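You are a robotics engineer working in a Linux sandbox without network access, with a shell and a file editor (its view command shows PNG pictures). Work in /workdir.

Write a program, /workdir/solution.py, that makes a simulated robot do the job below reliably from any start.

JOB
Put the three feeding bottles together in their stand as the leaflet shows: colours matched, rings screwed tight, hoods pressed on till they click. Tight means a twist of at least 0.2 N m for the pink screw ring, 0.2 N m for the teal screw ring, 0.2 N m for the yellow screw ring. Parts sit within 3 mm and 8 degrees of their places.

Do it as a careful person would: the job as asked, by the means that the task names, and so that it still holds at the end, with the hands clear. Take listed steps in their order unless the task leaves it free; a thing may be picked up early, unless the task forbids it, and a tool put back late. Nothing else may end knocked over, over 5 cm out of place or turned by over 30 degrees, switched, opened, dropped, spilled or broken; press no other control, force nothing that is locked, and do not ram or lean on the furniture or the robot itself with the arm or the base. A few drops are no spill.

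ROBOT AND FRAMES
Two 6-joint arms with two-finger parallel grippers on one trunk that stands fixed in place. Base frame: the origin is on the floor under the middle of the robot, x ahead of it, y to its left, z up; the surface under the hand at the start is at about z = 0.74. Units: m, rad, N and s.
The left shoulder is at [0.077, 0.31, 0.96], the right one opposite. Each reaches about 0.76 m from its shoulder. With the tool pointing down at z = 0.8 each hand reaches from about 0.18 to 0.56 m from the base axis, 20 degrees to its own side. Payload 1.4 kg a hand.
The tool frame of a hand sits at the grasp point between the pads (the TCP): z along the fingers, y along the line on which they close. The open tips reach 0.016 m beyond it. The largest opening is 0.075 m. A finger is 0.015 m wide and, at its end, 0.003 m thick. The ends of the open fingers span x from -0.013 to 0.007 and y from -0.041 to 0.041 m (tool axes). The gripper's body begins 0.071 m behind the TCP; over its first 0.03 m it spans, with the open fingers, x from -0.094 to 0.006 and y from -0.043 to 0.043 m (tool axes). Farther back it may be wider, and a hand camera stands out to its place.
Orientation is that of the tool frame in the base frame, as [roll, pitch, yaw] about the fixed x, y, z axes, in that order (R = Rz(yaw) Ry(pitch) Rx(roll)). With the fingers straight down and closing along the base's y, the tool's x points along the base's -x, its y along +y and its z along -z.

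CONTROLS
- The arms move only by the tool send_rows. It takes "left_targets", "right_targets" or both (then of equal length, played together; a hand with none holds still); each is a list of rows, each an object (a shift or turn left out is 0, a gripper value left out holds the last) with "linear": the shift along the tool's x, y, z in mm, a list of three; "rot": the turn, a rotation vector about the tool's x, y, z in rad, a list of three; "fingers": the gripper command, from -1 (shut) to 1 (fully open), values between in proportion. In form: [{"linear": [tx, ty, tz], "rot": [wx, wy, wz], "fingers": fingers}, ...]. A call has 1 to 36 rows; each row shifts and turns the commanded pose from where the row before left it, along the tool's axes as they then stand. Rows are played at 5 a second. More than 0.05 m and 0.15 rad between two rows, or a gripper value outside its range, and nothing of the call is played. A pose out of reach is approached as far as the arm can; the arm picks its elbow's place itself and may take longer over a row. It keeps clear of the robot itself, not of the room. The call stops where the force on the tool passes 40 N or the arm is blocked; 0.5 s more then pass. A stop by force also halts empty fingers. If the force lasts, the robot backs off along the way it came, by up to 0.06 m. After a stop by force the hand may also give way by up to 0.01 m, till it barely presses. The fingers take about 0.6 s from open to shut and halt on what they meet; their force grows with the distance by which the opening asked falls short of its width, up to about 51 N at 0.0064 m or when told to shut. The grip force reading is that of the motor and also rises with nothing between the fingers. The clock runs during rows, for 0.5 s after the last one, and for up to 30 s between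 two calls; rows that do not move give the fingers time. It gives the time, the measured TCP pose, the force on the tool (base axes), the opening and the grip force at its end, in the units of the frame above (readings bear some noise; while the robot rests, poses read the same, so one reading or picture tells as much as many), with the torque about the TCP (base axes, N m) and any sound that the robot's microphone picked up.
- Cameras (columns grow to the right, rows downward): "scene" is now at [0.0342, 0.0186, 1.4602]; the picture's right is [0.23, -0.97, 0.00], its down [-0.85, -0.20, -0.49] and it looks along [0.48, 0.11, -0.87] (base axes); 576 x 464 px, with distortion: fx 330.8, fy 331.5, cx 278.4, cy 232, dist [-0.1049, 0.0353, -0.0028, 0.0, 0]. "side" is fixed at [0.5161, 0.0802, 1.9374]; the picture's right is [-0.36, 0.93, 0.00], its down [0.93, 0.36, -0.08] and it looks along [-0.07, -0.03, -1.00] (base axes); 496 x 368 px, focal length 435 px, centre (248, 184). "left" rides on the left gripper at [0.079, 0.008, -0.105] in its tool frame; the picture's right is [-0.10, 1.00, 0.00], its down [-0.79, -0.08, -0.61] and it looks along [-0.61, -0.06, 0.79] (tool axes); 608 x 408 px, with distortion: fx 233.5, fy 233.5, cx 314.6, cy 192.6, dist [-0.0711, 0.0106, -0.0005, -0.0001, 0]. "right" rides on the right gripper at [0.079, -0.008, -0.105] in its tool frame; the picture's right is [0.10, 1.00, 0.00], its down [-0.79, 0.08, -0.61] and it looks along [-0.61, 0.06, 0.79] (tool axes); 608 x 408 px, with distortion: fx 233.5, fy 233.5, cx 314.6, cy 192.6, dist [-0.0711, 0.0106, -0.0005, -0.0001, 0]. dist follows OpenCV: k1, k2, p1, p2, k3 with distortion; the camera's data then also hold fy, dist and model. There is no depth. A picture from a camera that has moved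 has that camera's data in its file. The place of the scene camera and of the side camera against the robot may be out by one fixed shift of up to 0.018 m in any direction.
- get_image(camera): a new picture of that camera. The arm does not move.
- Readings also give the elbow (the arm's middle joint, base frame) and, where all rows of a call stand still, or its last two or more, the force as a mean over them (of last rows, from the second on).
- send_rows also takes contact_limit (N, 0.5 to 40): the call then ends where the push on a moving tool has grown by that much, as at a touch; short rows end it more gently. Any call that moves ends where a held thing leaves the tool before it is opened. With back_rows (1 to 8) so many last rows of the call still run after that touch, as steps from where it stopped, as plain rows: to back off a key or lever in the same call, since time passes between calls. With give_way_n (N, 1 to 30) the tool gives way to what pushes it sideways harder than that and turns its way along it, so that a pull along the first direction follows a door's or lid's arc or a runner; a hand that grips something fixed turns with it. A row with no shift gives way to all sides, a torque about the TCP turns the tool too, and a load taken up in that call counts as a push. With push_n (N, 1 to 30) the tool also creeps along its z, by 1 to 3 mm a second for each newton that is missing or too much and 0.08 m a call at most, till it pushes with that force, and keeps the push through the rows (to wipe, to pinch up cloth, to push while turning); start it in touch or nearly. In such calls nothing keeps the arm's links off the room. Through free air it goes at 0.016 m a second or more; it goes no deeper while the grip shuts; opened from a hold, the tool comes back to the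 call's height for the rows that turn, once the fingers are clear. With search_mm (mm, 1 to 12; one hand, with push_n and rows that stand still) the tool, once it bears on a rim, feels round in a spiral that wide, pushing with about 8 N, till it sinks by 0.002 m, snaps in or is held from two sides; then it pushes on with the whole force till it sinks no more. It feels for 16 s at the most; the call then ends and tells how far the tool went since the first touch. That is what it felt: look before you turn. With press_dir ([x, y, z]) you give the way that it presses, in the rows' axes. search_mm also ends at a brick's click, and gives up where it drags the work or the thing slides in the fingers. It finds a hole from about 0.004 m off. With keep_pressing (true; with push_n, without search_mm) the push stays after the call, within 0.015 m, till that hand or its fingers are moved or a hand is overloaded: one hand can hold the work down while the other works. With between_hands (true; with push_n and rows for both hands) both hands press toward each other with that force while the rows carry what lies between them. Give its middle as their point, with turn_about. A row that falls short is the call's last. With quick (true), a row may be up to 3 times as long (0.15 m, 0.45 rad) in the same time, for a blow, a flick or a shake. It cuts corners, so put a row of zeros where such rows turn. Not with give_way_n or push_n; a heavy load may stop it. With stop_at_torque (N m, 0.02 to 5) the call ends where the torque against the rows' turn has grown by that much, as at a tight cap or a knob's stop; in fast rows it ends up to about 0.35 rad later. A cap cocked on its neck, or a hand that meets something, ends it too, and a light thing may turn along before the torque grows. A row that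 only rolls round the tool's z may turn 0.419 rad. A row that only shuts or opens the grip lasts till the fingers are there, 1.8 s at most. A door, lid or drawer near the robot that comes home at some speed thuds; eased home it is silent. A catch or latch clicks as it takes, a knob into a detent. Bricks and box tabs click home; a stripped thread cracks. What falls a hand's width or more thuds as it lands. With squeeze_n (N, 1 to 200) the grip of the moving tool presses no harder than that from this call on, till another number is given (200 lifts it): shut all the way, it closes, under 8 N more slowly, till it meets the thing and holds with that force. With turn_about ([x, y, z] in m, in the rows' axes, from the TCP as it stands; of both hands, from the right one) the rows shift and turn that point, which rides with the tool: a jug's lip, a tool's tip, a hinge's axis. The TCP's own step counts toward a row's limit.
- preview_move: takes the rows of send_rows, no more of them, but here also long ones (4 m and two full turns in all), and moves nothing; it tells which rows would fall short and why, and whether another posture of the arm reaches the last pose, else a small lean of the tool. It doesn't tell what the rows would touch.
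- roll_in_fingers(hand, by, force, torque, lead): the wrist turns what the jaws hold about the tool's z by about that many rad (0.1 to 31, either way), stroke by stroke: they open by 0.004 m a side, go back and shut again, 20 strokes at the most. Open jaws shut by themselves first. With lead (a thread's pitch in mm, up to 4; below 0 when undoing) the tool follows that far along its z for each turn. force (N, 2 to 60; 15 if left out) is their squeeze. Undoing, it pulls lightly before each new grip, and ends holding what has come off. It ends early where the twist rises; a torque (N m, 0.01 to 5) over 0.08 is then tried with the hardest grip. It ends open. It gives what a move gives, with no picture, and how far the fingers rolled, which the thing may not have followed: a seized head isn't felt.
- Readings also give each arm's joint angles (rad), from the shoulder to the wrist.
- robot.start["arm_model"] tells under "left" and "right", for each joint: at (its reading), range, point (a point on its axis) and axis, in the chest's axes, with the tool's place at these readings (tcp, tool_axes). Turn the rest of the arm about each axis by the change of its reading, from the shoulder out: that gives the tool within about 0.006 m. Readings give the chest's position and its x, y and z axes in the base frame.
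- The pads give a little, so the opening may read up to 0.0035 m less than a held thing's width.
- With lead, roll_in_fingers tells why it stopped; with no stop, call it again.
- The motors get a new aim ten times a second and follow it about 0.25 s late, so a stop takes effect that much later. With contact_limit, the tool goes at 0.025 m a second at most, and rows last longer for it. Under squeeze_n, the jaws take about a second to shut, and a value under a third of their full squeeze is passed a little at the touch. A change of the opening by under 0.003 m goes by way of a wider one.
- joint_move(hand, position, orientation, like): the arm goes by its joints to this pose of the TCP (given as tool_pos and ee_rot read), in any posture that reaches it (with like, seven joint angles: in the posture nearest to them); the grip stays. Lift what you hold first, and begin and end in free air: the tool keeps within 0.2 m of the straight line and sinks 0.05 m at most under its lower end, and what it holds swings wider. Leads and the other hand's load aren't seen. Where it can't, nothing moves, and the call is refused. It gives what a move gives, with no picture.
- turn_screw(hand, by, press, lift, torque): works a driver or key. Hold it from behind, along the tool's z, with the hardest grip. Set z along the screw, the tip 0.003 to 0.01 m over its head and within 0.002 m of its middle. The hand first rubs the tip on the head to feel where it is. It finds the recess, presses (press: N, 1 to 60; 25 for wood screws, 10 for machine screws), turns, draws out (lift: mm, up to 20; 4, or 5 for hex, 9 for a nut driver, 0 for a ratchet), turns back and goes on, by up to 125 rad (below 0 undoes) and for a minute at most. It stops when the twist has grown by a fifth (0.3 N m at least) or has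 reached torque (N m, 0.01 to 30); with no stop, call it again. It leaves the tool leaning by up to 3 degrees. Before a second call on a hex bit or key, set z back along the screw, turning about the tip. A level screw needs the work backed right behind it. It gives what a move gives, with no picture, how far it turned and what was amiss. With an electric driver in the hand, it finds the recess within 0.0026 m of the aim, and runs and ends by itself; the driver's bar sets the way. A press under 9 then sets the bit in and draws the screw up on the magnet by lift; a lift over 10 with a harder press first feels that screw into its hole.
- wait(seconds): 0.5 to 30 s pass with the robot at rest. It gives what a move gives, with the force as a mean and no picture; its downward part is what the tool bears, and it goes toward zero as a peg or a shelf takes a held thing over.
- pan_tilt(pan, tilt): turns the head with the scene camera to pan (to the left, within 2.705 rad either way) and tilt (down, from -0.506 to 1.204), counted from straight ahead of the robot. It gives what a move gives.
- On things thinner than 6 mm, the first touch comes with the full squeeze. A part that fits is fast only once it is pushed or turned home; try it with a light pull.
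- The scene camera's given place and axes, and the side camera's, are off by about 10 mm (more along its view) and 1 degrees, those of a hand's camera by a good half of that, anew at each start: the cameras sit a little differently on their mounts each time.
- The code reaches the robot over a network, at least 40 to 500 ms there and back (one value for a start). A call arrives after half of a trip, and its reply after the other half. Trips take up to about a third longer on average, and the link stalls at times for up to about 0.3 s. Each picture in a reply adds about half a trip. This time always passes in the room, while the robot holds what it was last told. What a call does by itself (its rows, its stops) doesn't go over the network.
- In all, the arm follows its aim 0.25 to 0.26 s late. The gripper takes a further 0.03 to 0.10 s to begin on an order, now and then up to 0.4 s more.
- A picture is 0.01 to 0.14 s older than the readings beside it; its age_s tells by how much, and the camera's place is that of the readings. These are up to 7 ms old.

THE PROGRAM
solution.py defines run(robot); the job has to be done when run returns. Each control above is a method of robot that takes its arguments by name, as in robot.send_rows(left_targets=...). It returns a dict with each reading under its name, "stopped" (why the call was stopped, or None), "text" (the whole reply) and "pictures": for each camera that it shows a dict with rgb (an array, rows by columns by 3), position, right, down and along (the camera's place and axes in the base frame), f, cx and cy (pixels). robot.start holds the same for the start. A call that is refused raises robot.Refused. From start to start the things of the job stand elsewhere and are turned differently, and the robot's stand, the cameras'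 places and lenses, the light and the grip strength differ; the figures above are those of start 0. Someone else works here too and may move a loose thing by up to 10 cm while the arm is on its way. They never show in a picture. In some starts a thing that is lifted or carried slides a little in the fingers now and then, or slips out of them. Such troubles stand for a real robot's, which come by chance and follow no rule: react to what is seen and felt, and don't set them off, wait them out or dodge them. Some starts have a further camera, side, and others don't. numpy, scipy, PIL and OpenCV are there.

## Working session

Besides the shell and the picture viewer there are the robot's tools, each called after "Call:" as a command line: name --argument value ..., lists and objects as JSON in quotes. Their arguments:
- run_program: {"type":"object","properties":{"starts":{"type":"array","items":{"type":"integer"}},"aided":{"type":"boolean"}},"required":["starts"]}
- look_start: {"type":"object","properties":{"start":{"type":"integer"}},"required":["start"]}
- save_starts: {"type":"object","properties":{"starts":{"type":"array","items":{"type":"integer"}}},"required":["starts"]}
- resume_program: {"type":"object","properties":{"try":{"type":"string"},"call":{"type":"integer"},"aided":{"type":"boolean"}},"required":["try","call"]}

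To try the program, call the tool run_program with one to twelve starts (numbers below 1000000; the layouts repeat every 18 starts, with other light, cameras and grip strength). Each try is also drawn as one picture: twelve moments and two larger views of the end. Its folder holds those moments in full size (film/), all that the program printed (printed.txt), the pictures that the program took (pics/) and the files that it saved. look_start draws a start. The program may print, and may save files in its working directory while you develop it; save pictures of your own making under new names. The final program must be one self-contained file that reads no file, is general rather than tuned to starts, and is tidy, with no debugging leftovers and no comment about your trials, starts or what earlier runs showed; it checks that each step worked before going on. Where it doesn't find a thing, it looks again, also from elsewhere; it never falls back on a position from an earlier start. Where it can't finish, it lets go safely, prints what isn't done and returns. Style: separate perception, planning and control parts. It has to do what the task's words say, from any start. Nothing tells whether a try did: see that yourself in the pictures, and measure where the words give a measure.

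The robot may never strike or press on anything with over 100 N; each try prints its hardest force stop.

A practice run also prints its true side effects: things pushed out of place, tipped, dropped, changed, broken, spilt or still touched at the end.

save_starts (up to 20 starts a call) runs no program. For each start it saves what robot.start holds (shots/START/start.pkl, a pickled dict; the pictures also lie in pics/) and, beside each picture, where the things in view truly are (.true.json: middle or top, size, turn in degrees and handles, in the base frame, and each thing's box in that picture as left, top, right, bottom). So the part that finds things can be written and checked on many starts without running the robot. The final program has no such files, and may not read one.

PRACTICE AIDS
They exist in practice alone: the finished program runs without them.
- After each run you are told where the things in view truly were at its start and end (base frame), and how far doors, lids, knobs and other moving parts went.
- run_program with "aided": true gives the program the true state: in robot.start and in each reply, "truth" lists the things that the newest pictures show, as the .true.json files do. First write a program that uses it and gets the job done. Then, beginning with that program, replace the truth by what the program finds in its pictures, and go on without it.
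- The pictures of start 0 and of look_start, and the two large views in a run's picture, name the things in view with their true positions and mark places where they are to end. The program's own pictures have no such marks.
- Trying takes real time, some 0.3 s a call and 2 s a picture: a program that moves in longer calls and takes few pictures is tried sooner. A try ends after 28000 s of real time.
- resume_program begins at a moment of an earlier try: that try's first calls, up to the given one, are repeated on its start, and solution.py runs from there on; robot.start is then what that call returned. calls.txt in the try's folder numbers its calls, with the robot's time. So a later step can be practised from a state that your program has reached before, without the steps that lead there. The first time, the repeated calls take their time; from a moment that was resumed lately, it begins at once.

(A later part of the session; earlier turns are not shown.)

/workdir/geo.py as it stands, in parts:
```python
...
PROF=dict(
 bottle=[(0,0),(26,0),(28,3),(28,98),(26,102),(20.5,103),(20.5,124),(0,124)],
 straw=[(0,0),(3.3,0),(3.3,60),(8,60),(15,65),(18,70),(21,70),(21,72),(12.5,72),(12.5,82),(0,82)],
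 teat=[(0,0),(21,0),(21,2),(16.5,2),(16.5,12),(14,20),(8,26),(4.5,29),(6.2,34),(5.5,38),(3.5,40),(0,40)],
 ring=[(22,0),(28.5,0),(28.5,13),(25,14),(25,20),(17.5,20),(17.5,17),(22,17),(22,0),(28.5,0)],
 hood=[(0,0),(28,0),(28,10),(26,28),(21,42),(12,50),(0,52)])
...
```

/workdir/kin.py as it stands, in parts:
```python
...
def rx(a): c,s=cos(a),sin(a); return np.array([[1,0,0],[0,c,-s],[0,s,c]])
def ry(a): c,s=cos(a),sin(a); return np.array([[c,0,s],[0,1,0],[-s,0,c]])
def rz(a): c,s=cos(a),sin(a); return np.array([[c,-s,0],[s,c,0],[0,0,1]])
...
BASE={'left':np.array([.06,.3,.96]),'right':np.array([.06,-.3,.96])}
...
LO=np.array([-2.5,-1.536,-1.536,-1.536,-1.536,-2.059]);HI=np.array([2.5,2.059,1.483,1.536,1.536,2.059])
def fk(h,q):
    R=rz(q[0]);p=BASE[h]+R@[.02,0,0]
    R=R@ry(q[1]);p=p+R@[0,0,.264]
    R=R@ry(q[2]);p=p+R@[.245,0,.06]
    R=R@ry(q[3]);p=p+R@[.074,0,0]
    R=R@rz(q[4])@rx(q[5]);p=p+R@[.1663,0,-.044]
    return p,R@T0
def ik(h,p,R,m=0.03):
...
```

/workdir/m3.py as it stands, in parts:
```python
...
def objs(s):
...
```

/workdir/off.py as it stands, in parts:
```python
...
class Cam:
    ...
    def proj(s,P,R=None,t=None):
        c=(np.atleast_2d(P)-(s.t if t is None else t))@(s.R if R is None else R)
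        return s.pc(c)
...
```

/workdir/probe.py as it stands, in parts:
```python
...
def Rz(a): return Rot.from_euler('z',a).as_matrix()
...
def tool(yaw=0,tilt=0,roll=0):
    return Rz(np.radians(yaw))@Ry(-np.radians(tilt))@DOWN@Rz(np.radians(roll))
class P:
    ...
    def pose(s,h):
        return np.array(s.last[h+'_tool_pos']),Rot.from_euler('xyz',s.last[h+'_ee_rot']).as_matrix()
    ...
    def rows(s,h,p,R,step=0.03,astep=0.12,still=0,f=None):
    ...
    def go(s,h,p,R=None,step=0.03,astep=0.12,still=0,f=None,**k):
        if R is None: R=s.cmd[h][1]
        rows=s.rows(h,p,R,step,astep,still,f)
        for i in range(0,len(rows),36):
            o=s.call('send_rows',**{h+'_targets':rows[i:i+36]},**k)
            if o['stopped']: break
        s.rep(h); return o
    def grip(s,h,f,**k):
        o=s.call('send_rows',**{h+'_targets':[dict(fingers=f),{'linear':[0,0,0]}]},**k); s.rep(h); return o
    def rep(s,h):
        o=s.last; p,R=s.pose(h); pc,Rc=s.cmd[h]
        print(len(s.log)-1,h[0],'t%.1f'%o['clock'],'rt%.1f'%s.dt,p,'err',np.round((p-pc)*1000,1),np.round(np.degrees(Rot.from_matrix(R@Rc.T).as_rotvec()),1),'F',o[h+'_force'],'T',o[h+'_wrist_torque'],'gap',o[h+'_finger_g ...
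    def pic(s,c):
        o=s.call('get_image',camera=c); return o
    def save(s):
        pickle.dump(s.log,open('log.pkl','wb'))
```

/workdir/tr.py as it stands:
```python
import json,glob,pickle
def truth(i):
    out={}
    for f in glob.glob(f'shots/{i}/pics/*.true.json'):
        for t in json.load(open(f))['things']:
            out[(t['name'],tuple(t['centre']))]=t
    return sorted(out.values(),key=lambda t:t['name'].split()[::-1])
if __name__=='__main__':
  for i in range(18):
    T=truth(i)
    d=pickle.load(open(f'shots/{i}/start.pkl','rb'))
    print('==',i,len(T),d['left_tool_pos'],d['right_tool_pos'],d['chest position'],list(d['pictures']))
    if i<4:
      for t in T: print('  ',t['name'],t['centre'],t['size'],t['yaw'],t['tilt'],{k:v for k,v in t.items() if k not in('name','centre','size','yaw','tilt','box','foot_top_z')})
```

View /workdir/v/a.png

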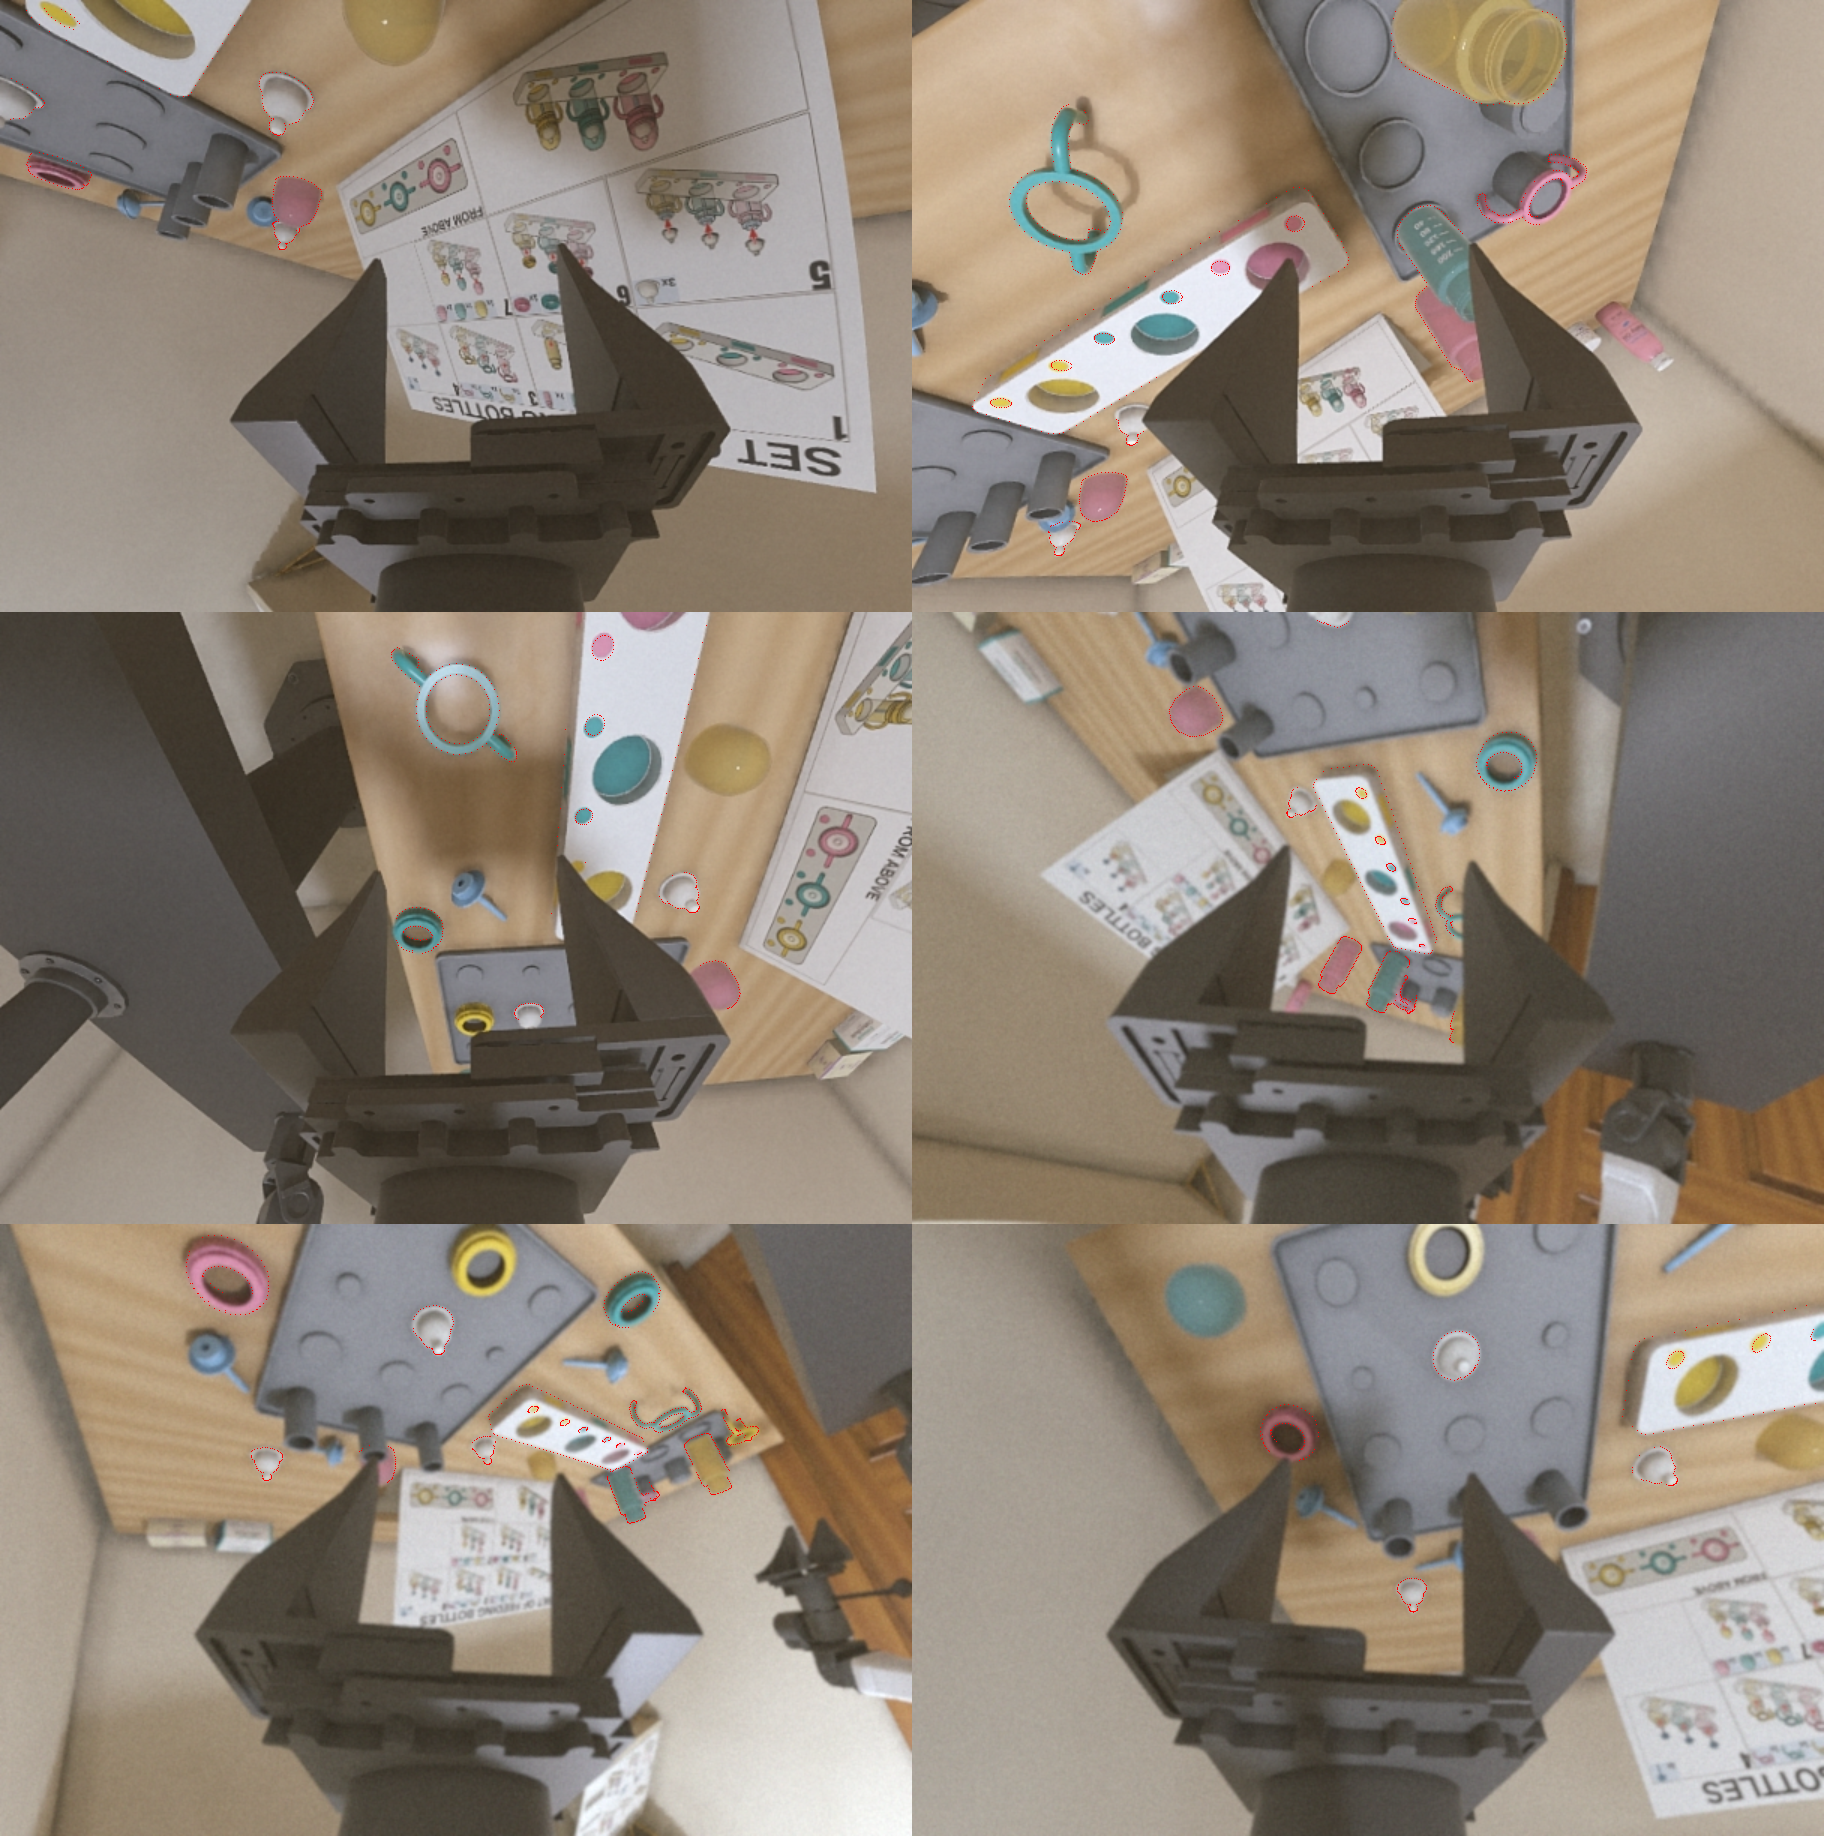

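```bash
cd /workdir; cat > m4.py <<'E'
from geo import *
from scipy.optimize import least_squares
def frames(h,q):
    R=rz(q[0]);o=[BASE[h]];ax=[R[:,2]];p=BASE[h]+R@[.02,0,0];o.append(p);ax.append(R[:,1])
    R=R@ry(q[1]);p=p+R@[0,0,.264];o.append(p);ax.append(R[:,1])
    R=R@ry(q[2]);p=p+R@[.245,0,.06];o.append(p);ax.append(R[:,1])
    R=R@ry(q[3]);p=p+R@[.074,0,0];o.append(p);ax.append(R[:,2])
    R=R@rz(q[4])@rx(q[5]);o.append(p);ax.append(R[:,0])
    o=np.array(o);ax=np.array(ax)
    com=[((o[1]+o[2])/2,1.4,1),((o[2]+o[3])/2,1.0,2),((o[3]+o[4])/2,.45,3),(p+R@[.02,0,0],.4,4),(p+R@[.08,0,-.005],.6,5)]
    tau=np.array([sum(m*np.cross(c-o[j],[0,0,-9.81])@ax[j] for c,m,k in com if k>=j) for j in range(6)])
    return o,ax,tau
if __name__=='__main__':
 for s in(14,0):
  G=pickle.load(open(f'fit{s}.pkl','rb'))
  for h in BASE:
    H=[c for c in G if c.name==h and np.median(np.abs(c.res))<.55 and np.sqrt(np.trace(c.cov[:3,:3]))<.002]
    Y=[];A=[];E=[]
    for c in H:
        w=Rot.from_matrix(c.R@c.R0.T).as_rotvec();Y.append(np.r_[c.t-c.t0,w])
        o,ax,tau=frames(h,c.q);J=np.r_[np.cross(ax,c.t0-o).T,ax.T]
        M=np.zeros((6,6));M[:3,:3]=c.tR;M[3:,3:]=c.tR
        e=(c.q-c.last['qcmd']) if 'qcmd' in c.last else np.zeros(6)
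        B=np.eye(6);B[:3,3:]=np.cross(np.eye(3),c.t0-BASE[h]).T
        A.append(dict(mount=M,off=J[:,:5],comp=(J*tau)[:,1:5],gain=J*c.q,back=J*np.sign(e),gs=(J*np.tanh(tau/.05))[:,3:],base=B[:,:5]))
        E.append(np.r_[c.q,(c.t-c.t0+np.cross(w,c.tp-c.t0))*1000,np.degrees(w),np.degrees(c.tR.T@w)])
    Y=np.array(Y);W=np.array([1000]*3+[57.3*5]*3)
    if s==14 and h=='left': print(np.round(E,1))
    for keys in(['mount'],['mount','off'],['mount','off','comp'],['mount','off','gain'],['mount','off','comp','gs'],['mount','off','comp','back'],['mount','off','comp','base'],['mount','off','comp','gain']):
        X=np.vstack([np.hstack([a[k] for k in keys])*W[:,None] for a in A]);y=(Y*W).ravel()
        r=least_squares(lambda x:X@x-y,np.linalg.lstsq(X,y)[0],jac=lambda x:X.copy(),loss='soft_l1')
        print(s,h,len(H),keys[1:],np.round(r.fun.reshape(-1,6).std(0)/[1,1,1,5,5,5],2),np.round(r.x*1000) if len(keys)>2 else '')
E
python3 m4.py
```

```text
[[ 0.4  0.1  0.2  1.2  0.   0.4 -2.9 -2.6  6.2 -1.6  1.9 -1.1  1.6  1.9  1.2]
 [-0.2  0.6 -0.2  0.5 -0.4  0.2 -3.1 10.9 -3.2  1.2  2.6 -1.1  0.7  3.   0.3]
 [-0.2  0.4 -0.2  1.4 -0.   0.1 -1.4  5.6  4.7  0.3  2.7 -1.   0.7  2.7  1. ]
 [-0.6  0.4 -0.1  1.2  0.  -0.5 -0.8  8.5  3.6  1.2  2.1 -1.  -1.1  2.2  1. ]
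 [-0.6  0.   0.2  0.8  0.4 -0.5 -3.4  6.5 -4.5  2.4  2.7 -1.2 -0.9  2.6  2.6]
 [-0.5 -0.   0.1  1.3 -0.2  0.9  1.8  6.3  1.9  2.1  2.  -1.4  1.9  2.4  0.9]
 [ 0.   0.6 -0.5  1.2 -0.6  1.2  1.4  5.7  0.6  0.7  2.2 -1.4  2.3  1.3 -0.1]
 [-0.6  0.6 -0.6  1.1 -0.4  0.7  4.  11.6 -3.   2.6  1.8 -1.   1.6  2.9  0.2]
 [-0.1 -0.1  0.7  0.7  0.5 -1.  -6.4 -4.   0.  -0.1  2.9 -1.5 -1.   1.8  2.5]
 [-0.1  0.1  0.4  0.9  0.3  0.2 -4.   0.3  4.  -0.   3.2 -1.1  1.2  2.5  2. ]
 [-0.6  0.4 -0.4  1.4  0.  -0.2  0.7  9.5  2.5  1.9  2.5 -1.2 -0.6  3.   1.3]
 [-0.9  0.5 -0.4  1.2  0.5 -1.  -0.3  8.1 -2.3  2.8  2.4 -1.2 -1.9  1.9  2.8]
 [ 0.1  0.1  0.1  1.4 -0.  -1.7 -1.4 -5.5  5.8 -0.5  1.4 -1.2 -1.5  0.2  1.2]
 [ 0.1  0.1  0.2  1.2  0.  -0.4 -4.6 -2.7  6.1 -1.1  2.2 -1.2 -0.1  2.5  1.2]
 [-0.6  0.5 -0.1  1.1 -0.   0.2  2.4  9.6  4.7  1.9  2.2 -0.9  0.2  2.9  0.9]
 [-0.7  0.3  0.   0.8  0.2 -0.5 -1.8 10.8 -3.9  2.4  2.3 -1.4 -1.2  2.7  2. ]
 [-0.4  0.5 -0.4  1.2  0.3 -0.8 -3.9  1.9  1.7  0.8  3.2 -1.5 -1.6  2.5  2.2]
 [-0.1  0.3 -0.   1.2 -0.1  0.9  1.   3.6  4.1  0.4  3.  -1.4  2.4  2.   1.1]
 [-0.7  0.2  0.1  1.2  0.   0.8  4.7  8.   3.6  2.7  2.2 -1.1  2.1  2.7  1.2]
 [-0.1  0.4  0.   1.  -0.1  0.7 -1.5  4.3  3.4  0.5  2.8 -1.4  1.9  2.3  1. ]
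 [-0.3  0.   0.1  1.3 -0.1  0.5 -1.1  5.6  3.2  0.7  2.6 -1.1  1.3  2.4  0.9]
 [ 0.1  0.2  0.   1.4  0.  -0.3 -1.8 -1.8  7.3 -1.4  2.  -1.2  0.2  2.4  1.3]
 [ 0.1  0.1 -0.   1.1  0.2 -0.5 -6.9 -1.7  1.3 -0.7  2.7 -1.1 -0.4  2.6  1.4]
 [-0.  -0.1  0.6  0.6 -0.5  0.8 -1.4  7.1 -2.   1.   2.  -1.   1.5  2.   0. ]
 [ 0.3  0.6 -0.4  1.  -0.1  0.  -5.4 -3.3  1.  -0.9  2.7 -1.4  0.8  3.   0.9]
 [ 0.  -0.6  0.8  0.8 -0.5  0.6 -2.6  5.8 -3.9  0.7  2.1 -1.   1.3  2.   0.1]]
14 left 26 [] [1.95 2.9  2.14 1.3  0.69 0.26] 
14 left 26 ['off'] [1.35 3.09 2.37 0.36 0.29 0.15] 
14 left 26 ['off', 'comp'] [1.38 3.14 2.16 0.37 0.23 0.14] [  -1.    6.   -5.   10.   10.   28.    7.   27. -114.   44.    0.   -0.   17.   -5.    9.]
14 left 26 ['off', 'gain'] [1.1  1.93 2.55 0.38 0.26 0.28] [  0.   6.  -6.   9.   9.  26.   1.  30. -32.  49.  -0. -15.   1.   1.  -6.  -7.   0.]
14 left 26 ['off', 'comp', 'gs'] [1.43 3.16 2.18 0.37 0.2  0.15] [  -1.    6.   -5.    8.    9.   28.    7.   27. -123.   43.   -1.   -0.   19.  -12.   10.    4.    0.   13.]
14 left 26 ['off', 'comp', 'back'] [1.32 2.25 2.03 0.37 0.25 0.14] [  0.   5.  -5.  11.  11.  28.   7.  27. -88.  43.   0.   0.  11.   3.  -2.   4.   1.  -2.  -2.   1.   0.]
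14 left 26 ['off', 'comp', 'base'] [0.79 0.98 0.62 0.1  0.14 0.15] [  1.   6.  -6.   9.   8.  25.   5.   1.  28.  30.  -5.   1.  -2.  12.  27.  12.  -2.  -1.   3. -19.]
14 left 26 ['off', 'comp', 'gain'] [1.12 2.04 2.27 0.38 0.26 0.27] [  0.   6.  -6.   9.   9.  26.   1.   1. -69.  25.   0.   5.   8.   9.  15. -15. -40.   7.  12.  -0.   0.]
14 right 21 [] [1.56 3.19 2.08 1.15 0.48 0.33] 
14 right 21 ['off'] [1.18 3.21 1.76 0.22 0.29 0.14] 
14 right 21 ['off', 'comp'] [1.27 3.09 1.44 0.22 0.24 0.14] [ -1.   4.  -5.   1.   0.  14. -10.  27. -94.  41.   6.  -1.  12.   4.  -2.]
14 right 21 ['off', 'gain'] [1.16 2.48 1.42 0.24 0.32 0.22] [ -1.   4.  -6.   2.  -1.  12.  -8.  26. -31.  47.   7. -10.  -3.   5.  -7.  -3.  -1.]
14 right 21 ['off', 'comp', 'gs'] [1.35 3.08 1.44 0.21 0.22 0.13] [  -1.    4.   -4.    1.    1.   13.  -11.   26. -106.   41.    6.   -1.   14.   -4.  -13.    4.    2.   -2.]
14 right 21 ['off', 'comp', 'back'] [1.25 2.91 1.47 0.22 0.23 0.12] [ -1.   4.  -4.  -0.   1.  13. -13.  23. -96.  41.   5.   0.  13.   4. -12.   2.   0.  -1.   0.   2.   0.]
14 right 21 ['off', 'comp', 'base'] [1.06 0.75 1.05 0.12 0.17 0.13] [ -1.   4. -10.   2.  -0.  18.  -8.  -4.  50.  31.  12.   1.  -8.  18.  12.  10.   2.  -4.  -3. -11.]
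14 right 21 ['off', 'comp', 'gain'] [1.37 2.29 1.57 0.22 0.23 0.21] [  -1.    4.   -4.    1.   -1.   13.   -8.   60. -107.   25.    6.   -7.   14.   18.  -60.  -10.   57.    8.   14.  -32.   -1.]
0 left 21 [] [1.39 2.33 3.64 0.83 1.68 0.34] 
0 left 21 ['off'] [1.31 2.45 2.   0.42 0.22 0.17] 
0 left 21 ['off', 'comp'] [1.37 2.5  1.83 0.42 0.19 0.16] [ -3.  -0.   3.   5.  -5. -10. -11.  10. -96.  23.  53.   0.  17. -11.   6.]
0 left 21 ['off', 'gain'] [1.29 2.05 2.04 0.43 0.21 0.19] [ -2.  -0.   2.   4.  -5. -11. -14.  13. -12.  22.  53.  -6.   1.   2.  -2.  -4.  -1.]
0 left 21 ['off', 'comp', 'gs'] [1.37 2.5  1.84 0.42 0.18 0.16] [ -3.   0.   3.   4.  -5. -10. -11.   9. -99.  23.  53.   0.  18. -13.   7.   2.  -0.   6.]
0 left 21 ['off', 'comp', 'back'] [1.45 2.37 1.88 0.4  0.16 0.17] [ -3.  -0.   3.   6.  -6. -11. -10.  10. -99.  21.  54.   0.  18.  -5.  -0.   2.  -0.   1.  -2.   2.   1.]
0 left 21 ['off', 'comp', 'base'] [0.85 1.18 0.81 0.13 0.14 0.16] [ -1.   0.   0.   5.  -3. -10. -10.  -0.  24.  23.  49.   1.  -3.   9.  19.   8.  -3.  -5.  -2. -23.]
0 left 21 ['off', 'comp', 'gain'] [1.33 2.16 1.87 0.42 0.19 0.19] [ -3.  -0.   2.   4.  -3. -11. -14.  13. -94.  21.  53.  -0.  16. -10. 148.  -5.   5.   2.   1.  64.  -1.]
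0 right 19 [] [1.2  1.33 2.35 0.58 0.67 0.2 ] 
0 right 19 ['off'] [1.19 0.9  1.46 0.48 0.18 0.15] 
0 right 19 ['off', 'comp'] [1.1  0.91 1.51 0.36 0.16 0.16] [ -1.   1.  -5. -12.  -5. -17.   7. -10. -20.   6. -24.   1.   4.   9. -10.]
0 right 19 ['off', 'gain'] [1.12 0.92 1.56 0.39 0.15 0.15] [ -1.   1.  -5. -11.  -6. -17.   6.  -6.  -1.  24. -23.   2.   7.   0. -12.   3.   1.]
0 right 19 ['off', 'comp', 'gs'] [1.1  0.9  1.47 0.32 0.16 0.19] [ -1.   1.  -5. -10.  -6. -17.   8. -10. -20.   6. -23.   1.   4.  11.  26.   0.  -7.  -9.]
0 right 19 ['off', 'comp', 'back'] [1.09 0.93 1.51 0.35 0.15 0.15] [ -0.   1.  -5. -12.  -5. -17.   2.  -6. -24.   6. -22.   1.   4.   9. -14.   6.   3.  -1.   0.  -3.   1.]
0 right 19 ['off', 'comp', 'base'] [0.68 0.89 0.81 0.09 0.1  0.12] [ -2.  -1.  -8. -14.  -5. -19.   1.  -1.  36.   1. -15.   1.  -3.  12.  10.   2.   3.  -2.   3. -26.]
0 right 19 ['off', 'comp', 'gain'] [1.06 1.1  1.39 0.32 0.16 0.15] [  -0.    1.   -3.  -12.   -5.  -18.    5.   34.  -67.    1.  -26.   -8.   11.   17. -108.    5.   71.    4.    9.  -39.    0.]
```

```bash
cd /workdir; cat > m5.py <<'E'
from m3 import *
import scipy.sparse as sp, scipy.sparse.linalg as sl
from collections import defaultdict
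# joint linear adjustment: cameras + object places + normal offsets of shape patches
cols={};rows=[];sig={}
def col(k,s):
    if k not in cols: cols[k]=len(cols);sig[cols[k]]=s
    return cols[k]
R_,C_,V_,y=[],[],[],[];G={};own=[]
for s in(14,0):
    G[s]=pickle.load(open(f'fit{s}.pkl','rb'));O=objs(s)
    for ci,c in enumerate(G[s]):
        P,u,N,I=c.obs;u0=c.proj(P);g=np.stack([((c.proj(P+e*1e-5)-u0)*N).sum(1)*100 for e in np.eye(3)],1);r=((u-u0)*N).sum(1)
        for p,gg,rr,i in zip(P,g,r,I):
            k,R,t=O[i];n=len(y);y.append(rr);own.append((s,ci));e=[]
            for j,v in enumerate(np.r_[-gg,-np.cross(p-c.t,gg)]): e.append((col(('c',s,ci,j),30),v))
            l=R.T@(p-t)*1000;gl=R.T@gg;io=i
            if k=='dot':
                io=[a for a,o in enumerate(O) if o[0]=='stand'][0];t=O[io][2];d=R.T@(O[i][2]-t)*1000;w=round(d[0]/125)
                e+=[(col(('s','doty'),3),gl[1]),(col(('s','dotz'),3),gl[2]),(col(('s','pitch'),3),gl[0]*w),(col(('s','dotx'),3),gl[0]*np.sign(d[0]-125*w))]
            e+=[(col(('o',s,io,0),.06),gg[0]),(col(('o',s,io,1),.06),gg[1]),(col(('o',s,io,2),2),np.cross(p-t,gg)[2])]
            if k=='collar': e.append((col(('o',s,io,3),.06),gg[2]))
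            rad=np.hypot(*l[:2])
            if k in PROF or k=='collar':
                pr=np.array(PROF.get(k,H[1:]+[(22,49),(28,49),(28,55),(22,55)]));d=np.linalg.norm(pr-[rad,l[2]],axis=1);v=tuple(pr[d.argmin()].tolist())
                e+=[(col(('s',k,v,'r'),.5),gl[:2]@l[:2]/rad),(col(('s',k,v,'z'),.5),gl[2])]
            elif k=='dot': e.append((col(('s','dotr'),3),gl[:2]@l[:2]/rad))
            else: e.append((col(('s',k,'end' if abs(l[0])>184 else 'side' if abs(l[1])>42 else 'corner',bool(l[2]>14)),3),np.linalg.norm(gl)))
            e.append((col(('s','bias',s,c.name),1),1))
            for a,v in e: R_.append(n);C_.append(a);V_.append(v)
A=sp.csr_matrix((V_,(R_,C_)));y=np.array(y);x=np.zeros(A.shape[1]);D=sp.diags([1/sig[i]**2 for i in range(len(x))])
for it in range(10):
    w=1/(1+((y-A@x)/.4)**2);x=sl.spsolve((A.T@sp.diags(w)@A+D).tocsc(),A.T@(w*y))
r=y-A@x;print(np.median(np.abs(r)))
for k,i in cols.items():
    if k[0]=='s' and k[-1] not in('r','z'): print(k[1:],round(x[i],2),end='; ')
for n in list(PROF)+['collar']:
    print('\n',n,[(round(k[2][0]+float(x[i]),1),round(k[2][1]+float(x[i+1]),1)) for k,i in sorted([a for a in cols.items() if a[0][:2]==('s',n) and a[0][-1]=='r'],key=lambda a:a[0][2][::-1])],end='')
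own=np.array(own)
for s in G:
    for ci,c in enumerate(G[s]):
        i=cols['c',s,ci,0];d=x[i:i+6]/1000;c.t=c.t+d[:3];c.R=Rot.from_rotvec(d[3:]).as_matrix()@c.R
        m=(own==(s,ci)).all(1);J=A[m][:,i:i+6].toarray()*1000;c.info=J.T@(J*w[m,None]);c.mres=np.median(np.abs(r[m]))
    pickle.dump(G[s],open(f'ba{s}.pkl','wb'))
E
python3 m5.py
cat > m6.py <<'E'
from m4 import *
def chain(h,q):
    F=[(BASE[h],np.eye(3))];R=rz(q[0]);p=BASE[h]+R@[.02,0,0];F.append((p,R))
    R=R@ry(q[1]);p=p+R@[0,0,.264];F.append((p,R))
    R=R@ry(q[2]);p=p+R@[.245,0,.06];F.append((p,R))
    R=R@ry(q[3]);p=p+R@[.074,0,0];F.append((p,R))
    R=R@rz(q[4]);F.append((p,R));return F
S=[]
for s in(14,0):
  G=pickle.load(open(f'ba{s}.pkl','rb'))
  for h in BASE:
    H=[c for c in G if c.name==h and c.mres<.4];D={};Y=[];Ws=[]
    for c in H:
        cov=np.linalg.inv(c.info)+np.diag([.0003]*3+[.001]*3)**2;W=np.linalg.cholesky(np.linalg.inv(cov)).T;Ws.append(W)
        w=Rot.from_matrix(c.R@c.R0.T).as_rotvec();Y.append(W@np.r_[c.t-c.t0,w])
        o,ax,tau=frames(h,c.q);J=np.r_[np.cross(ax,c.t0-o).T,ax.T];f={}
        e=(c.q-c.last['qcmd']) if 'qcmd' in c.last else np.zeros(6)
        for j in range(3):
            E=np.eye(3)[j];f['mt%d'%j]=np.r_[c.tR[:,j],0,0,0];f['mr%d'%j]=np.r_[0,0,0,c.tR[:,j]]
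            f['tcprot%d'%j]=np.r_[np.cross(E,c.t0-c.tp),E]
            for k in range(3): f['lin%d%d'%(j,k)]=np.r_[E*(c.tp-[.4,0,.95])[k],0,0,0]
            for k,(p,R) in enumerate(chain(h,c.q)): f['L%dt%d'%(k,j)]=np.r_[R[:,j],0,0,0];f['L%dr%d'%(k,j)]=np.r_[np.cross(R[:,j],c.t0-p),R[:,j]]
        for j in range(6):
            f['off%d'%j]=J[:,j];f['gain%d'%j]=J[:,j]*c.q[j];f['tau%d'%j]=J[:,j]*tau[j];f['back%d'%j]=J[:,j]*np.sign(e[j]);f['gs%d'%j]=J[:,j]*np.tanh(tau[j]/.03);f['sq%d'%j]=J[:,j]*c.q[j]**2
        for k,v in f.items(): D.setdefault(k,[]).append(W@v)
    S.append(({k:np.concatenate(v) for k,v in D.items()},np.concatenate(Y)));print(len(H))
def sc(keys):
    o=[]
    for D,y in S:
        X=np.array([D[k] for k in keys]).T;w=np.ones(len(y))
        for _ in range(4):
            x=np.linalg.solve(X.T@(X*w[:,None])+np.eye(len(keys))/.05**2,X.T@(w*y));r=y-X@x;w=1/(1+(r/2)**2)
        o.append((np.sqrt((4*np.log1p((r/2)**2)).sum()/(len(y)-len(keys))),x))
    return o
keys=['m%s%d'%(a,j) for a in 'tr' for j in range(3)]
for it in range(14):
    c=sorted((np.mean([a for a,_ in sc(keys+[k])]),k) for k in S[0][0] if k not in keys);keys.append(c[0][1]);print([(round(float(a),2),k) for a,k in c[:4]])
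o=sc(keys)
for i,k in enumerate(keys): print(k,np.round([x[i]*1000 for _,x in o],1))
E
python3 m6.py
```

```text
0.2178572384606623
('bias', 14, 'left') -0.13; ('stand', 'end', False) -0.01; ('stand', 'corner', False) -0.6; ('stand', 'side', False) -0.6; ('stand', 'end', True) -0.36; ('stand', 'corner', True) -0.34; ('stand', 'side', True) -0.27; ('doty',) -1.39; ('dotz',) -0.1; ('pitch',) 0.04; ('dotx',) -1.46; ('dotr',) -0.33; ('bias', 14, 'right') -0.15; ('bias', 0, 'left') -0.14; ('bias', 0, 'right') -0.13; 
 bottle [(26.6, 1.3), (27.8, 2.0), (27.4, 95.6), (24.6, 100.1), (21.0, 103.3), (21.1, 123.4)]
 straw []
 teat [(21.4, 1.3), (16.6, 2.1), (21.5, 3.1), (17.6, 12.1), (15.2, 19.1), (8.1, 26.1), (6.2, 30.2), (6.0, 34.5), (5.0, 38.4), (3.5, 40.2)]
 ring [(22.3, -0.4), (28.2, 0.1), (28.4, 13.7), (25.5, 14.2), (17.4, 17.6), (17.3, 20.2), (25.6, 18.9)]
 hood [(27.0, 0.2), (27.4, 10.0), (26.0, 28.6), (21.1, 42.4), (12.9, 49.8)]
 collar [(43.3, 4.9), (48.0, 12.7), (52.1, 27.2), (50.2, 43.1), (22.0, 48.3), (27.9, 47.5), (42.3, 51.2), (21.8, 54.9), (28.1, 54.9)]27
27
27
26
[(2.59, 'L1r1'), (2.59, 'gs1'), (2.59, 'off1'), (2.61, 'L4r1')]
[(2.29, 'L4r2'), (2.29, 'L5r2'), (2.29, 'off4'), (2.38, 'L1r0')]
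[(2.04, 'L0r1'), (2.2, 'lin11'), (2.22, 'tcprot1'), (2.23, 'L4r1')]
[(1.95, 'lin11'), (1.96, 'tcprot1'), (1.97, 'L4r1'), (1.97, 'L3r1')]
[(1.83, 'tcprot1'), (1.83, 'L4r1'), (1.84, 'L3r1'), (1.84, 'off3')]
[(1.7, 'L0t1'), (1.74, 'L0r2'), (1.74, 'off0'), (1.74, 'L1r2')]
[(1.63, 'tau3'), (1.63, 'L0r2'), (1.63, 'off0'), (1.63, 'L1r2')]
[(1.55, 'back0'), (1.56, 'L0r2'), (1.56, 'off0'), (1.56, 'L1r2')]
[(1.47, 'L0r2'), (1.47, 'off0'), (1.47, 'L1r2'), (1.49, 'lin01')]
[(1.43, 'lin01'), (1.43, 'gain4'), (1.43, 'tau4'), (1.43, 'L1t0')]
[(1.39, 'gain4'), (1.39, 'L0t0'), (1.39, 'tau4'), (1.39, 'lin10')]
[(1.34, 'gain0'), (1.35, 'L4r1'), (1.35, 'sq0'), (1.35, 'L3r1')]
[(1.28, 'L4r1'), (1.28, 'L3r1'), (1.28, 'off3'), (1.3, 'gain3')]
[(1.09, 'L0t0'), (1.19, 'L1t0'), (1.2, 'L1t1'), (1.2, 'L2t1')]
mt0 [ 2.5  0.1 -0.1 -1.1]
mt1 [6.  5.6 0.9 0.4]
mt2 [-4.4 -6.4  3.3 -6.9]
mr0 [ 10.5   6.1   5.4 -10.4]
mr1 [ 5.1 -0.5 -6.9 -9. ]
mr2 [ 23.9  20.2  -9.7 -14.9]
L1r1 [21.2 16.9 13.3 18.8]
L4r2 [-2.  12.8 46.3 -9.7]
L0r1 [-18.1 -15.6 -12.6 -18.6]
lin11 [ -9.6 -10.   -6.9  -4. ]
tcprot1 [-3.3 -0.8 -8.  -7.6]
L0t1 [ 0.8 -2.6 -1.4 -0.1]
tau3 [11.1 11.1  9.9  8.4]
back0 [2.5 1.  1.5 3.2]
L0r2 [ 3.6 -3.4 -9.6  5.6]
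lin01 [-0.6  3.3 -1.5  6.7]
gain4 [-11.3 -12.7 -13.6 -12.4]
gain0 [-0.1 -3.9 -3.9 -7.4]
L4r1 [37.9 29.6 25.4 10.3]
L0t0 [6.4 6.7 4.7 1.2]
```

```bash
cd /workdir; cat > cal.py <<'E'
from kin import *
from scipy.spatial.transform import Rotation as Rot
def rv(w): return Rot.from_rotvec(w).as_matrix()
def frames(h,q):
    R=rz(q[0]);o=[BASE[h]];ax=[R[:,2]];p=BASE[h]+R@[.02,0,0];o.append(p);ax.append(R[:,1])
    R=R@ry(q[1]);p=p+R@[0,0,.264];o.append(p);ax.append(R[:,1])
    R=R@ry(q[2]);p=p+R@[.245,0,.06];o.append(p);ax.append(R[:,1])
    R=R@ry(q[3]);p=p+R@[.074,0,0];o.append(p);ax.append(R[:,2])
    R=R@rz(q[4])@rx(q[5]);o.append(p);ax.append(R[:,0])
    o=np.array(o);ax=np.array(ax)
    C=np.array([o[0],(o[1]+o[2])/2,(o[2]+o[3])/2,(o[3]+o[4])/2,p+R@[.02,0,0],p+R@[.08,0,-.005]]);m=np.triu(np.tile([0,1.4,1,.45,.4,.6],(6,1)))
    r=m@C-m.sum(1)[:,None]*o
    return o,ax,9.81*(r[:,0]*ax[:,1]-r[:,1]*ax[:,0])
NAMES=['mt']*3+['mr']*3+['bt']*3+['br']*2+['off']*6+['comp']*6+['gain']*6+['back']*6
SIG=np.array([5]*3+[12]*3+[4]*3+[15]*2+[30]*6+[1e-3,2,4,15,15,15]+[5]*6+[2]*6)/1000
def true_tool(h,q,th,e=np.zeros(6)):
    tau=frames(h,q)[2];p,R=fk(h,q+th[11:17]+th[17:23]*tau+th[23:29]*q+th[29:35]*e);B=rv([th[9],th[10],0])
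    return BASE[h]+th[6:9]+B@(p-BASE[h]),B@R
E
cat > m7.py <<'E'
from off import *
from cal import *
from scipy.optimize import least_squares
out={}
for s in(14,0):
  G=pickle.load(open(f'ba{s}.pkl','rb'))
  for h in BASE:
    H=[c for c in G if c.name==h and c.mres<.4];prev=None
    for c in H:
        c.W=np.linalg.cholesky(np.linalg.inv(np.linalg.inv(c.info)+np.diag([.0003]*3+[.001]*3)**2)).T
        c.q=ik(h,c.tp,c.tR,-1);c.e=np.zeros(6) if prev is None else np.tanh((c.q-prev)/.01);prev=c.q
    def res(th,c):
        p,R=true_tool(h,c.q,th,c.e);t=p+R@(c.tR.T@(c.t0-c.tp)+th[:3]);Rc=R@rv(th[3:6])@c.tR.T@c.R0
        return np.r_[c.t-t,Rot.from_matrix(c.R@Rc.T).as_rotvec()]
    r=least_squares(lambda th:np.concatenate([c.W@res(th,c) for c in H]+[th/SIG]),np.zeros(35),loss='soft_l1',f_scale=2,x_scale=SIG)
    E=np.array([res(r.x,c) for c in H]);print(s,h,np.round(np.median(np.abs(E),0)*1480,2),np.round(np.sqrt((r.fun**2).mean()),2));out[s,h]=r.x;sd=np.sqrt(np.diag(np.linalg.inv(r.jac.T@r.jac)))
for i,n in enumerate(NAMES): print(n,np.round([v[i]*1000 for v in out.values()],1),'+-%.1f'%(sd[i]*1000))
pickle.dump(out,open('th.pkl','wb'))
E
python3 m7.py
```

```text
14 left [0.23 0.27 0.31 0.83 1.7  0.59] 0.62
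14 right [0.67 0.37 0.51 1.44 1.94 0.66] 0.73
0 left [0.42 0.32 0.38 0.6  1.33 0.46] 0.63
0 right [0.28 0.39 0.47 1.18 1.04 0.82] 0.77
mt [ 2.1 -0.6 -0.9 -1.2] +-0.3
mt [3.1 2.9 1.6 1.7] +-1.3
mt [-6.8 -8.3  1.4 -7.5] +-0.6
mr [ 10.2   4.4   5.1 -11.8] +-0.5
mr [ 5.8  1.4 -4.4 -8.5] +-0.7
mr [ 1.5  0.4 -2.1 -3.2] +-10.9
bt [10.   8.7  6.4  2.1] +-0.4
bt [-1.8  0.6 -3.5  2.3] +-0.4
bt [-2.7 -2.7 -3.1 -2.2] +-1.3
br [ 4.2 -3.3 -1.2  1.1] +-1.0
br [-19.9 -14.6 -20.2 -24.6] +-1.1
off [ 4.2 -6.5 -9.5  1.5] +-1.0
off [6.5 3.2 4.6 7.1] +-4.1
off [10.3 13.3  6.3 12.3] +-9.9
off [33.5 29.  20.  10.9] +-7.0
off [ -4.9  14.   46.9 -11.7] +-0.8
off [ 22.4  18.7  -7.4 -14.6] +-10.9
comp [-0. -0.  0. -0.] +-0.0
comp [0.7 0.9 0.7 0.8] +-0.6
comp [ 0.2 -2.2  0.6 -0.9] +-1.7
comp [ 7.9 12.3  6.2  6.9] +-2.7
comp [11.8  8.4 12.6 11.8] +-9.2
comp [ 0.7  2.6 -1.2 -2.7] +-14.7
gain [1.1 1.4 0.7 0.4] +-1.0
gain [-0.6  0.8  0.7  1.1] +-4.6
gain [-1.9  0.9 -1.5  1.3] +-1.5
gain [-0.1  2.8 -0.9 -1.4] +-2.6
gain [-1.8 -1.7 -1.3 -3.7] +-4.0
gain [-0.1  0.1 -0.6  0.4] +-0.5
back [-2.9 -2.8 -2.8 -2.7] +-0.3
back [-0.9 -1.1 -0.8 -0.5] +-0.4
back [-0.1 -0.5 -0.3 -0.3] +-0.4
back [-0.3 -0.4 -0.3 -0.2] +-0.3
back [-1.1 -1.2 -1.2 -1. ] +-0.3
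back [-0.9 -0.8 -0.8 -0.8] +-0.4
```

```bash
cd /workdir; cat > ex.py <<'E'
import sys; sys.path.insert(0,'/workdir')
from probe import *
from cal import *
TH=pickle.load(open('/workdir/th.pkl','rb'))
LOG=None
def log(*a):
    global LOG
    if LOG is None: LOG=open('log.txt','w')
    print(*a,file=LOG,flush=True)
np.set_printoptions(suppress=True,linewidth=200)
class X(P):
    def __init__(s,robot,start):
        super().__init__(robot); s.th={h:TH[start,h] for h in BASE}
        s.up={h:np.array([4,14,2,9,8,3])/1000 for h in BASE}; s.dn={h:-np.array([4,9,15,5,8,12])/1000 for h in BASE}
    def call(s,name,**k):
        o=super().call(name,**k)
        if name!='get_image':
            ex={a:b for a,b in o.items() if a not in s.r.start and 'allow' not in a and 'mean' not in a and 'so far' not in a}
            if ex: log('   !',ex)
            for h in BASE:
                if 'commanded pose is now' in str(o.get('stopped (%s hand)'%h,'')): s.cmd[h]=s.pose(h)
        return o
    def q(s,h): return ik(h,*s.pose(h),m=-1)
    def tp(s,h): return true_tool(h,s.q(h),s.th[h])
    def rep(s,h):
        o=s.last; p,R=s.tp(h)
        log(len(s.log)-1,h[0],'t%.0f'%o['clock'],np.round(p*1000,1),'e',np.round((s.q(h)-ik(h,*s.cmd[h],m=-1))*1000).astype(int),'F',o[h+'_force'],'T',o[h+'_wrist_torque'],'gap',o[h+'_finger_gap'],o[h+'_grip_force'])
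    def inv(s,h,p,R):
        p=np.array(p,float);a,A=p,R
        for _ in range(5):
            q=ik(h,a,A,-1); b,B=true_tool(h,q,s.th[h]); a=a+p-b; A=R@B.T@A
        assert (q>LO).all() and (q<HI).all(),q
        return q
    def jgo(s,h,q,f=None,**k):
        q0=ik(h,*s.cmd[h],m=-1); n=max(1,int(np.ceil(np.abs(q-q0).max()/0.08))); rows=[]
        for i in range(1,n+1): rows+=s.rows(h,*fk(h,q0+(q-q0)*i/n),step=0.048,astep=0.145,f=f)
        for i in range(0,len(rows),36): o=s.call('send_rows',**{h+'_targets':rows[i:i+36]},**k)
        return o
    def mv(s,h,p,R,n=0,f=None,**k):
        q=s.inv(h,p,R);E=[]
        for it in range(n+1):
            q0=s.q(h);d=q-q0
            c=q+np.where(d>.0012,s.up[h],np.where(d<-.0012,s.dn[h],(s.up[h]+s.dn[h])/2))
            o=s.jgo(h,c,f,**k); q1=s.q(h)
            if o['stopped']: break
            if it and not k:
                s.up[h]=np.where(d>.0012,s.up[h]+.5*(q-q1),s.up[h]);s.dn[h]=np.where(d<-.0012,s.dn[h]+.5*(q-q1),s.dn[h])
            e=s.tp(h)[0]-p;E.append(np.round(e*1000,1).tolist())
            if np.abs(e).max()<.0007: break
        s.rep(h)
        if n: log('     ',E)
        return o
    def down(s,h,p,R,dz,step=.005,**k):
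        n=int(round(dz/step))
        for i in range(1,n+1):
            o=s.mv(h,np.array(p)-[0,0,dz*i/n],R,**k)
            if o['stopped']: break
    def tr(s,key,cam=None):
        o=s.pic(cam) if cam else s.last
        for t in o['truth']:
            if key in t['name'] and 'hood' not in t['name'] or key==t['name']:
                if key in('teat','straw') and t['centre'][1]<-.05: continue
                log('   T',t['name'],t['centre'],t['yaw'],t['tilt'])
def az(h,p): return np.degrees(np.arctan2(p[1]-BASE[h][1],p[0]-BASE[h][0]))
Z=np.array([0,0,1.])
E
cat > solution.py <<'E'
import sys; sys.path.insert(0,'/workdir')
from ex import *
def run(robot):
    s=X(robot,14);h='left'
    try:
        s.mv('right',[.25,-.3,1.0],tool())
        b=np.array([.522,.39,.744+.088]);R=tool(az(h,b),15)
        s.mv(h,b+.09*Z,R,2);s.pic(h);s.mv(h,b+.045*Z,R);s.mv(h,b,R,3);s.pic(h);s.grip(h,-1,squeeze_n=20);s.tr('teal f',h)
        s.mv(h,b+.05*Z,R);s.mv(h,b+.1*Z,R);s.tr('teal f',h)
        w=np.array([.461,.125,.768+.088]);R=tool(az(h,w),15)
        s.mv(h,w+.07*Z,R);s.mv(h,w+.01*Z,R,4);s.tr('teal f',h)
        s.down(h,w+.01*Z,R,.04);s.tr('teal f',h);s.tr('stand')
        for i in range(3):
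            s.go(h,s.cmd[h][0],Rz(-.2)@s.cmd[h][1],astep=.05);s.tr('teal f')
        s.tr('stand');s.grip(h,1);s.mv(h,w+.03*Z,R);s.mv(h,w+.09*Z,R);s.tr('teal f',h)
        c=np.array([.325,.181,.792]);R=tool(-43,10)
        s.mv(h,c+.15*Z,R);s.mv(h,c+.04*Z,R,2);s.pic(h);s.mv(h,c,R,3);s.pic(h);s.grip(h,-1,squeeze_n=15);s.tr('teal h',h)
        s.mv(h,c+.08*Z,R);s.mv(h,c+.16*Z,R);s.tr('teal h',h)
        R=tool(-90,10);w[2]=.88
        s.mv(h,w+.07*Z,R);s.mv(h,w+.035*Z,R,1);s.pic(h);s.mv(h,w,R,4);s.tr('teal h',h)
        s.down(h,w,R,.035);s.tr('teal h',h);s.grip(h,1);s.mv(h,w+.02*Z,R);s.mv(h,w+.07*Z,R);s.tr('teal',h)
    finally: s.save()
E
```

```text
(no output)
```

Call:
run_program --starts '[14]' --aided true

```text
start 14: the program ran to its end; ended at 88 s after 72 calls; force stops 0; side effects: none; picture: runs/006_start14/film.png
truly, at the start (base frame, m): white bottle stand middle [0.455, 0.125, 0.754], turned -90.0 degrees; pink feeding bottle middle [0.644, 0.374, 0.802], turned 0.0 degrees; pink handle collar middle [0.522, 0.507, 0.775], turned -90.0 degrees; vent straw middle [0.336, -0.011, 0.753], turned -149.0 degrees; teat middle [0.554, -0.017, 0.76], turned 16.0 degrees; teal feeding bottle middle [0.522, 0.39, 0.806], turned -90.0 degrees; teal handle collar middle [0.325, 0.181, 0.767], turned -43.0 degrees; vent straw middle [0.641, -0.27, 0.753], turned -147.0 degrees; teat middle [0.392, -0.223, 0.764], turned -90.0 degrees; yellow feeding bottle middle [0.353, 0.448, 0.806], turned 101.0 degrees; yellow handle collar middle [0.272, 0.419, 0.767], turned 95.0 degrees; vent straw middle [0.529, -0.387, 0.753], turned -61.0 degrees; teat middle [0.697, -0.321, 0.76], turned -131.0 degrees; pink screw ring middle [0.428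, -0.398, 0.75], turned -156.0 degrees; pink teat hood middle [0.643, -0.171, 0.766], turned 26.0 degrees; teal screw ring middle [0.257, -0.05, 0.75], turned 91.0 degrees
truly, at the end (base frame, m): white bottle stand middle [0.455, 0.125, 0.754], turned -90.0 degrees; pink feeding bottle middle [0.644, 0.374, 0.802], turned 0.0 degrees; pink handle collar middle [0.522, 0.507, 0.775], turned -90.0 degrees; vent straw middle [0.336, -0.011, 0.753], turned -149.0 degrees; teat middle [0.554, -0.017, 0.76], turned 16.0 degrees; teal feeding bottle middle [0.46, 0.125, 0.808], turned -157.0 degrees; teal handle collar middle [0.458, 0.13, 0.844], turned -90.0 degrees; vent straw middle [0.641, -0.27, 0.753], turned -147.0 degrees; teat middle [0.392, -0.223, 0.764], turned -90.0 degrees; yellow feeding bottle middle [0.353, 0.448, 0.806], turned 101.0 degrees; yellow handle collar middle [0.272, 0.419, 0.767], turned 95.0 degrees; vent straw middle [0.529, -0.387, 0.753], turned -61.0 degrees; teat middle [0.697, -0.321, 0.76], turned -131.0 degrees; pink screw ring middle [0.428, -0.398, 0.75], turned -156.0 degrees; pink teat hood middle [0.643, -0.171, 0.766], turned 26.0 degrees; teal screw ring middle [0.257, -0.05, 0.75], turned 91.0 degrees
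```

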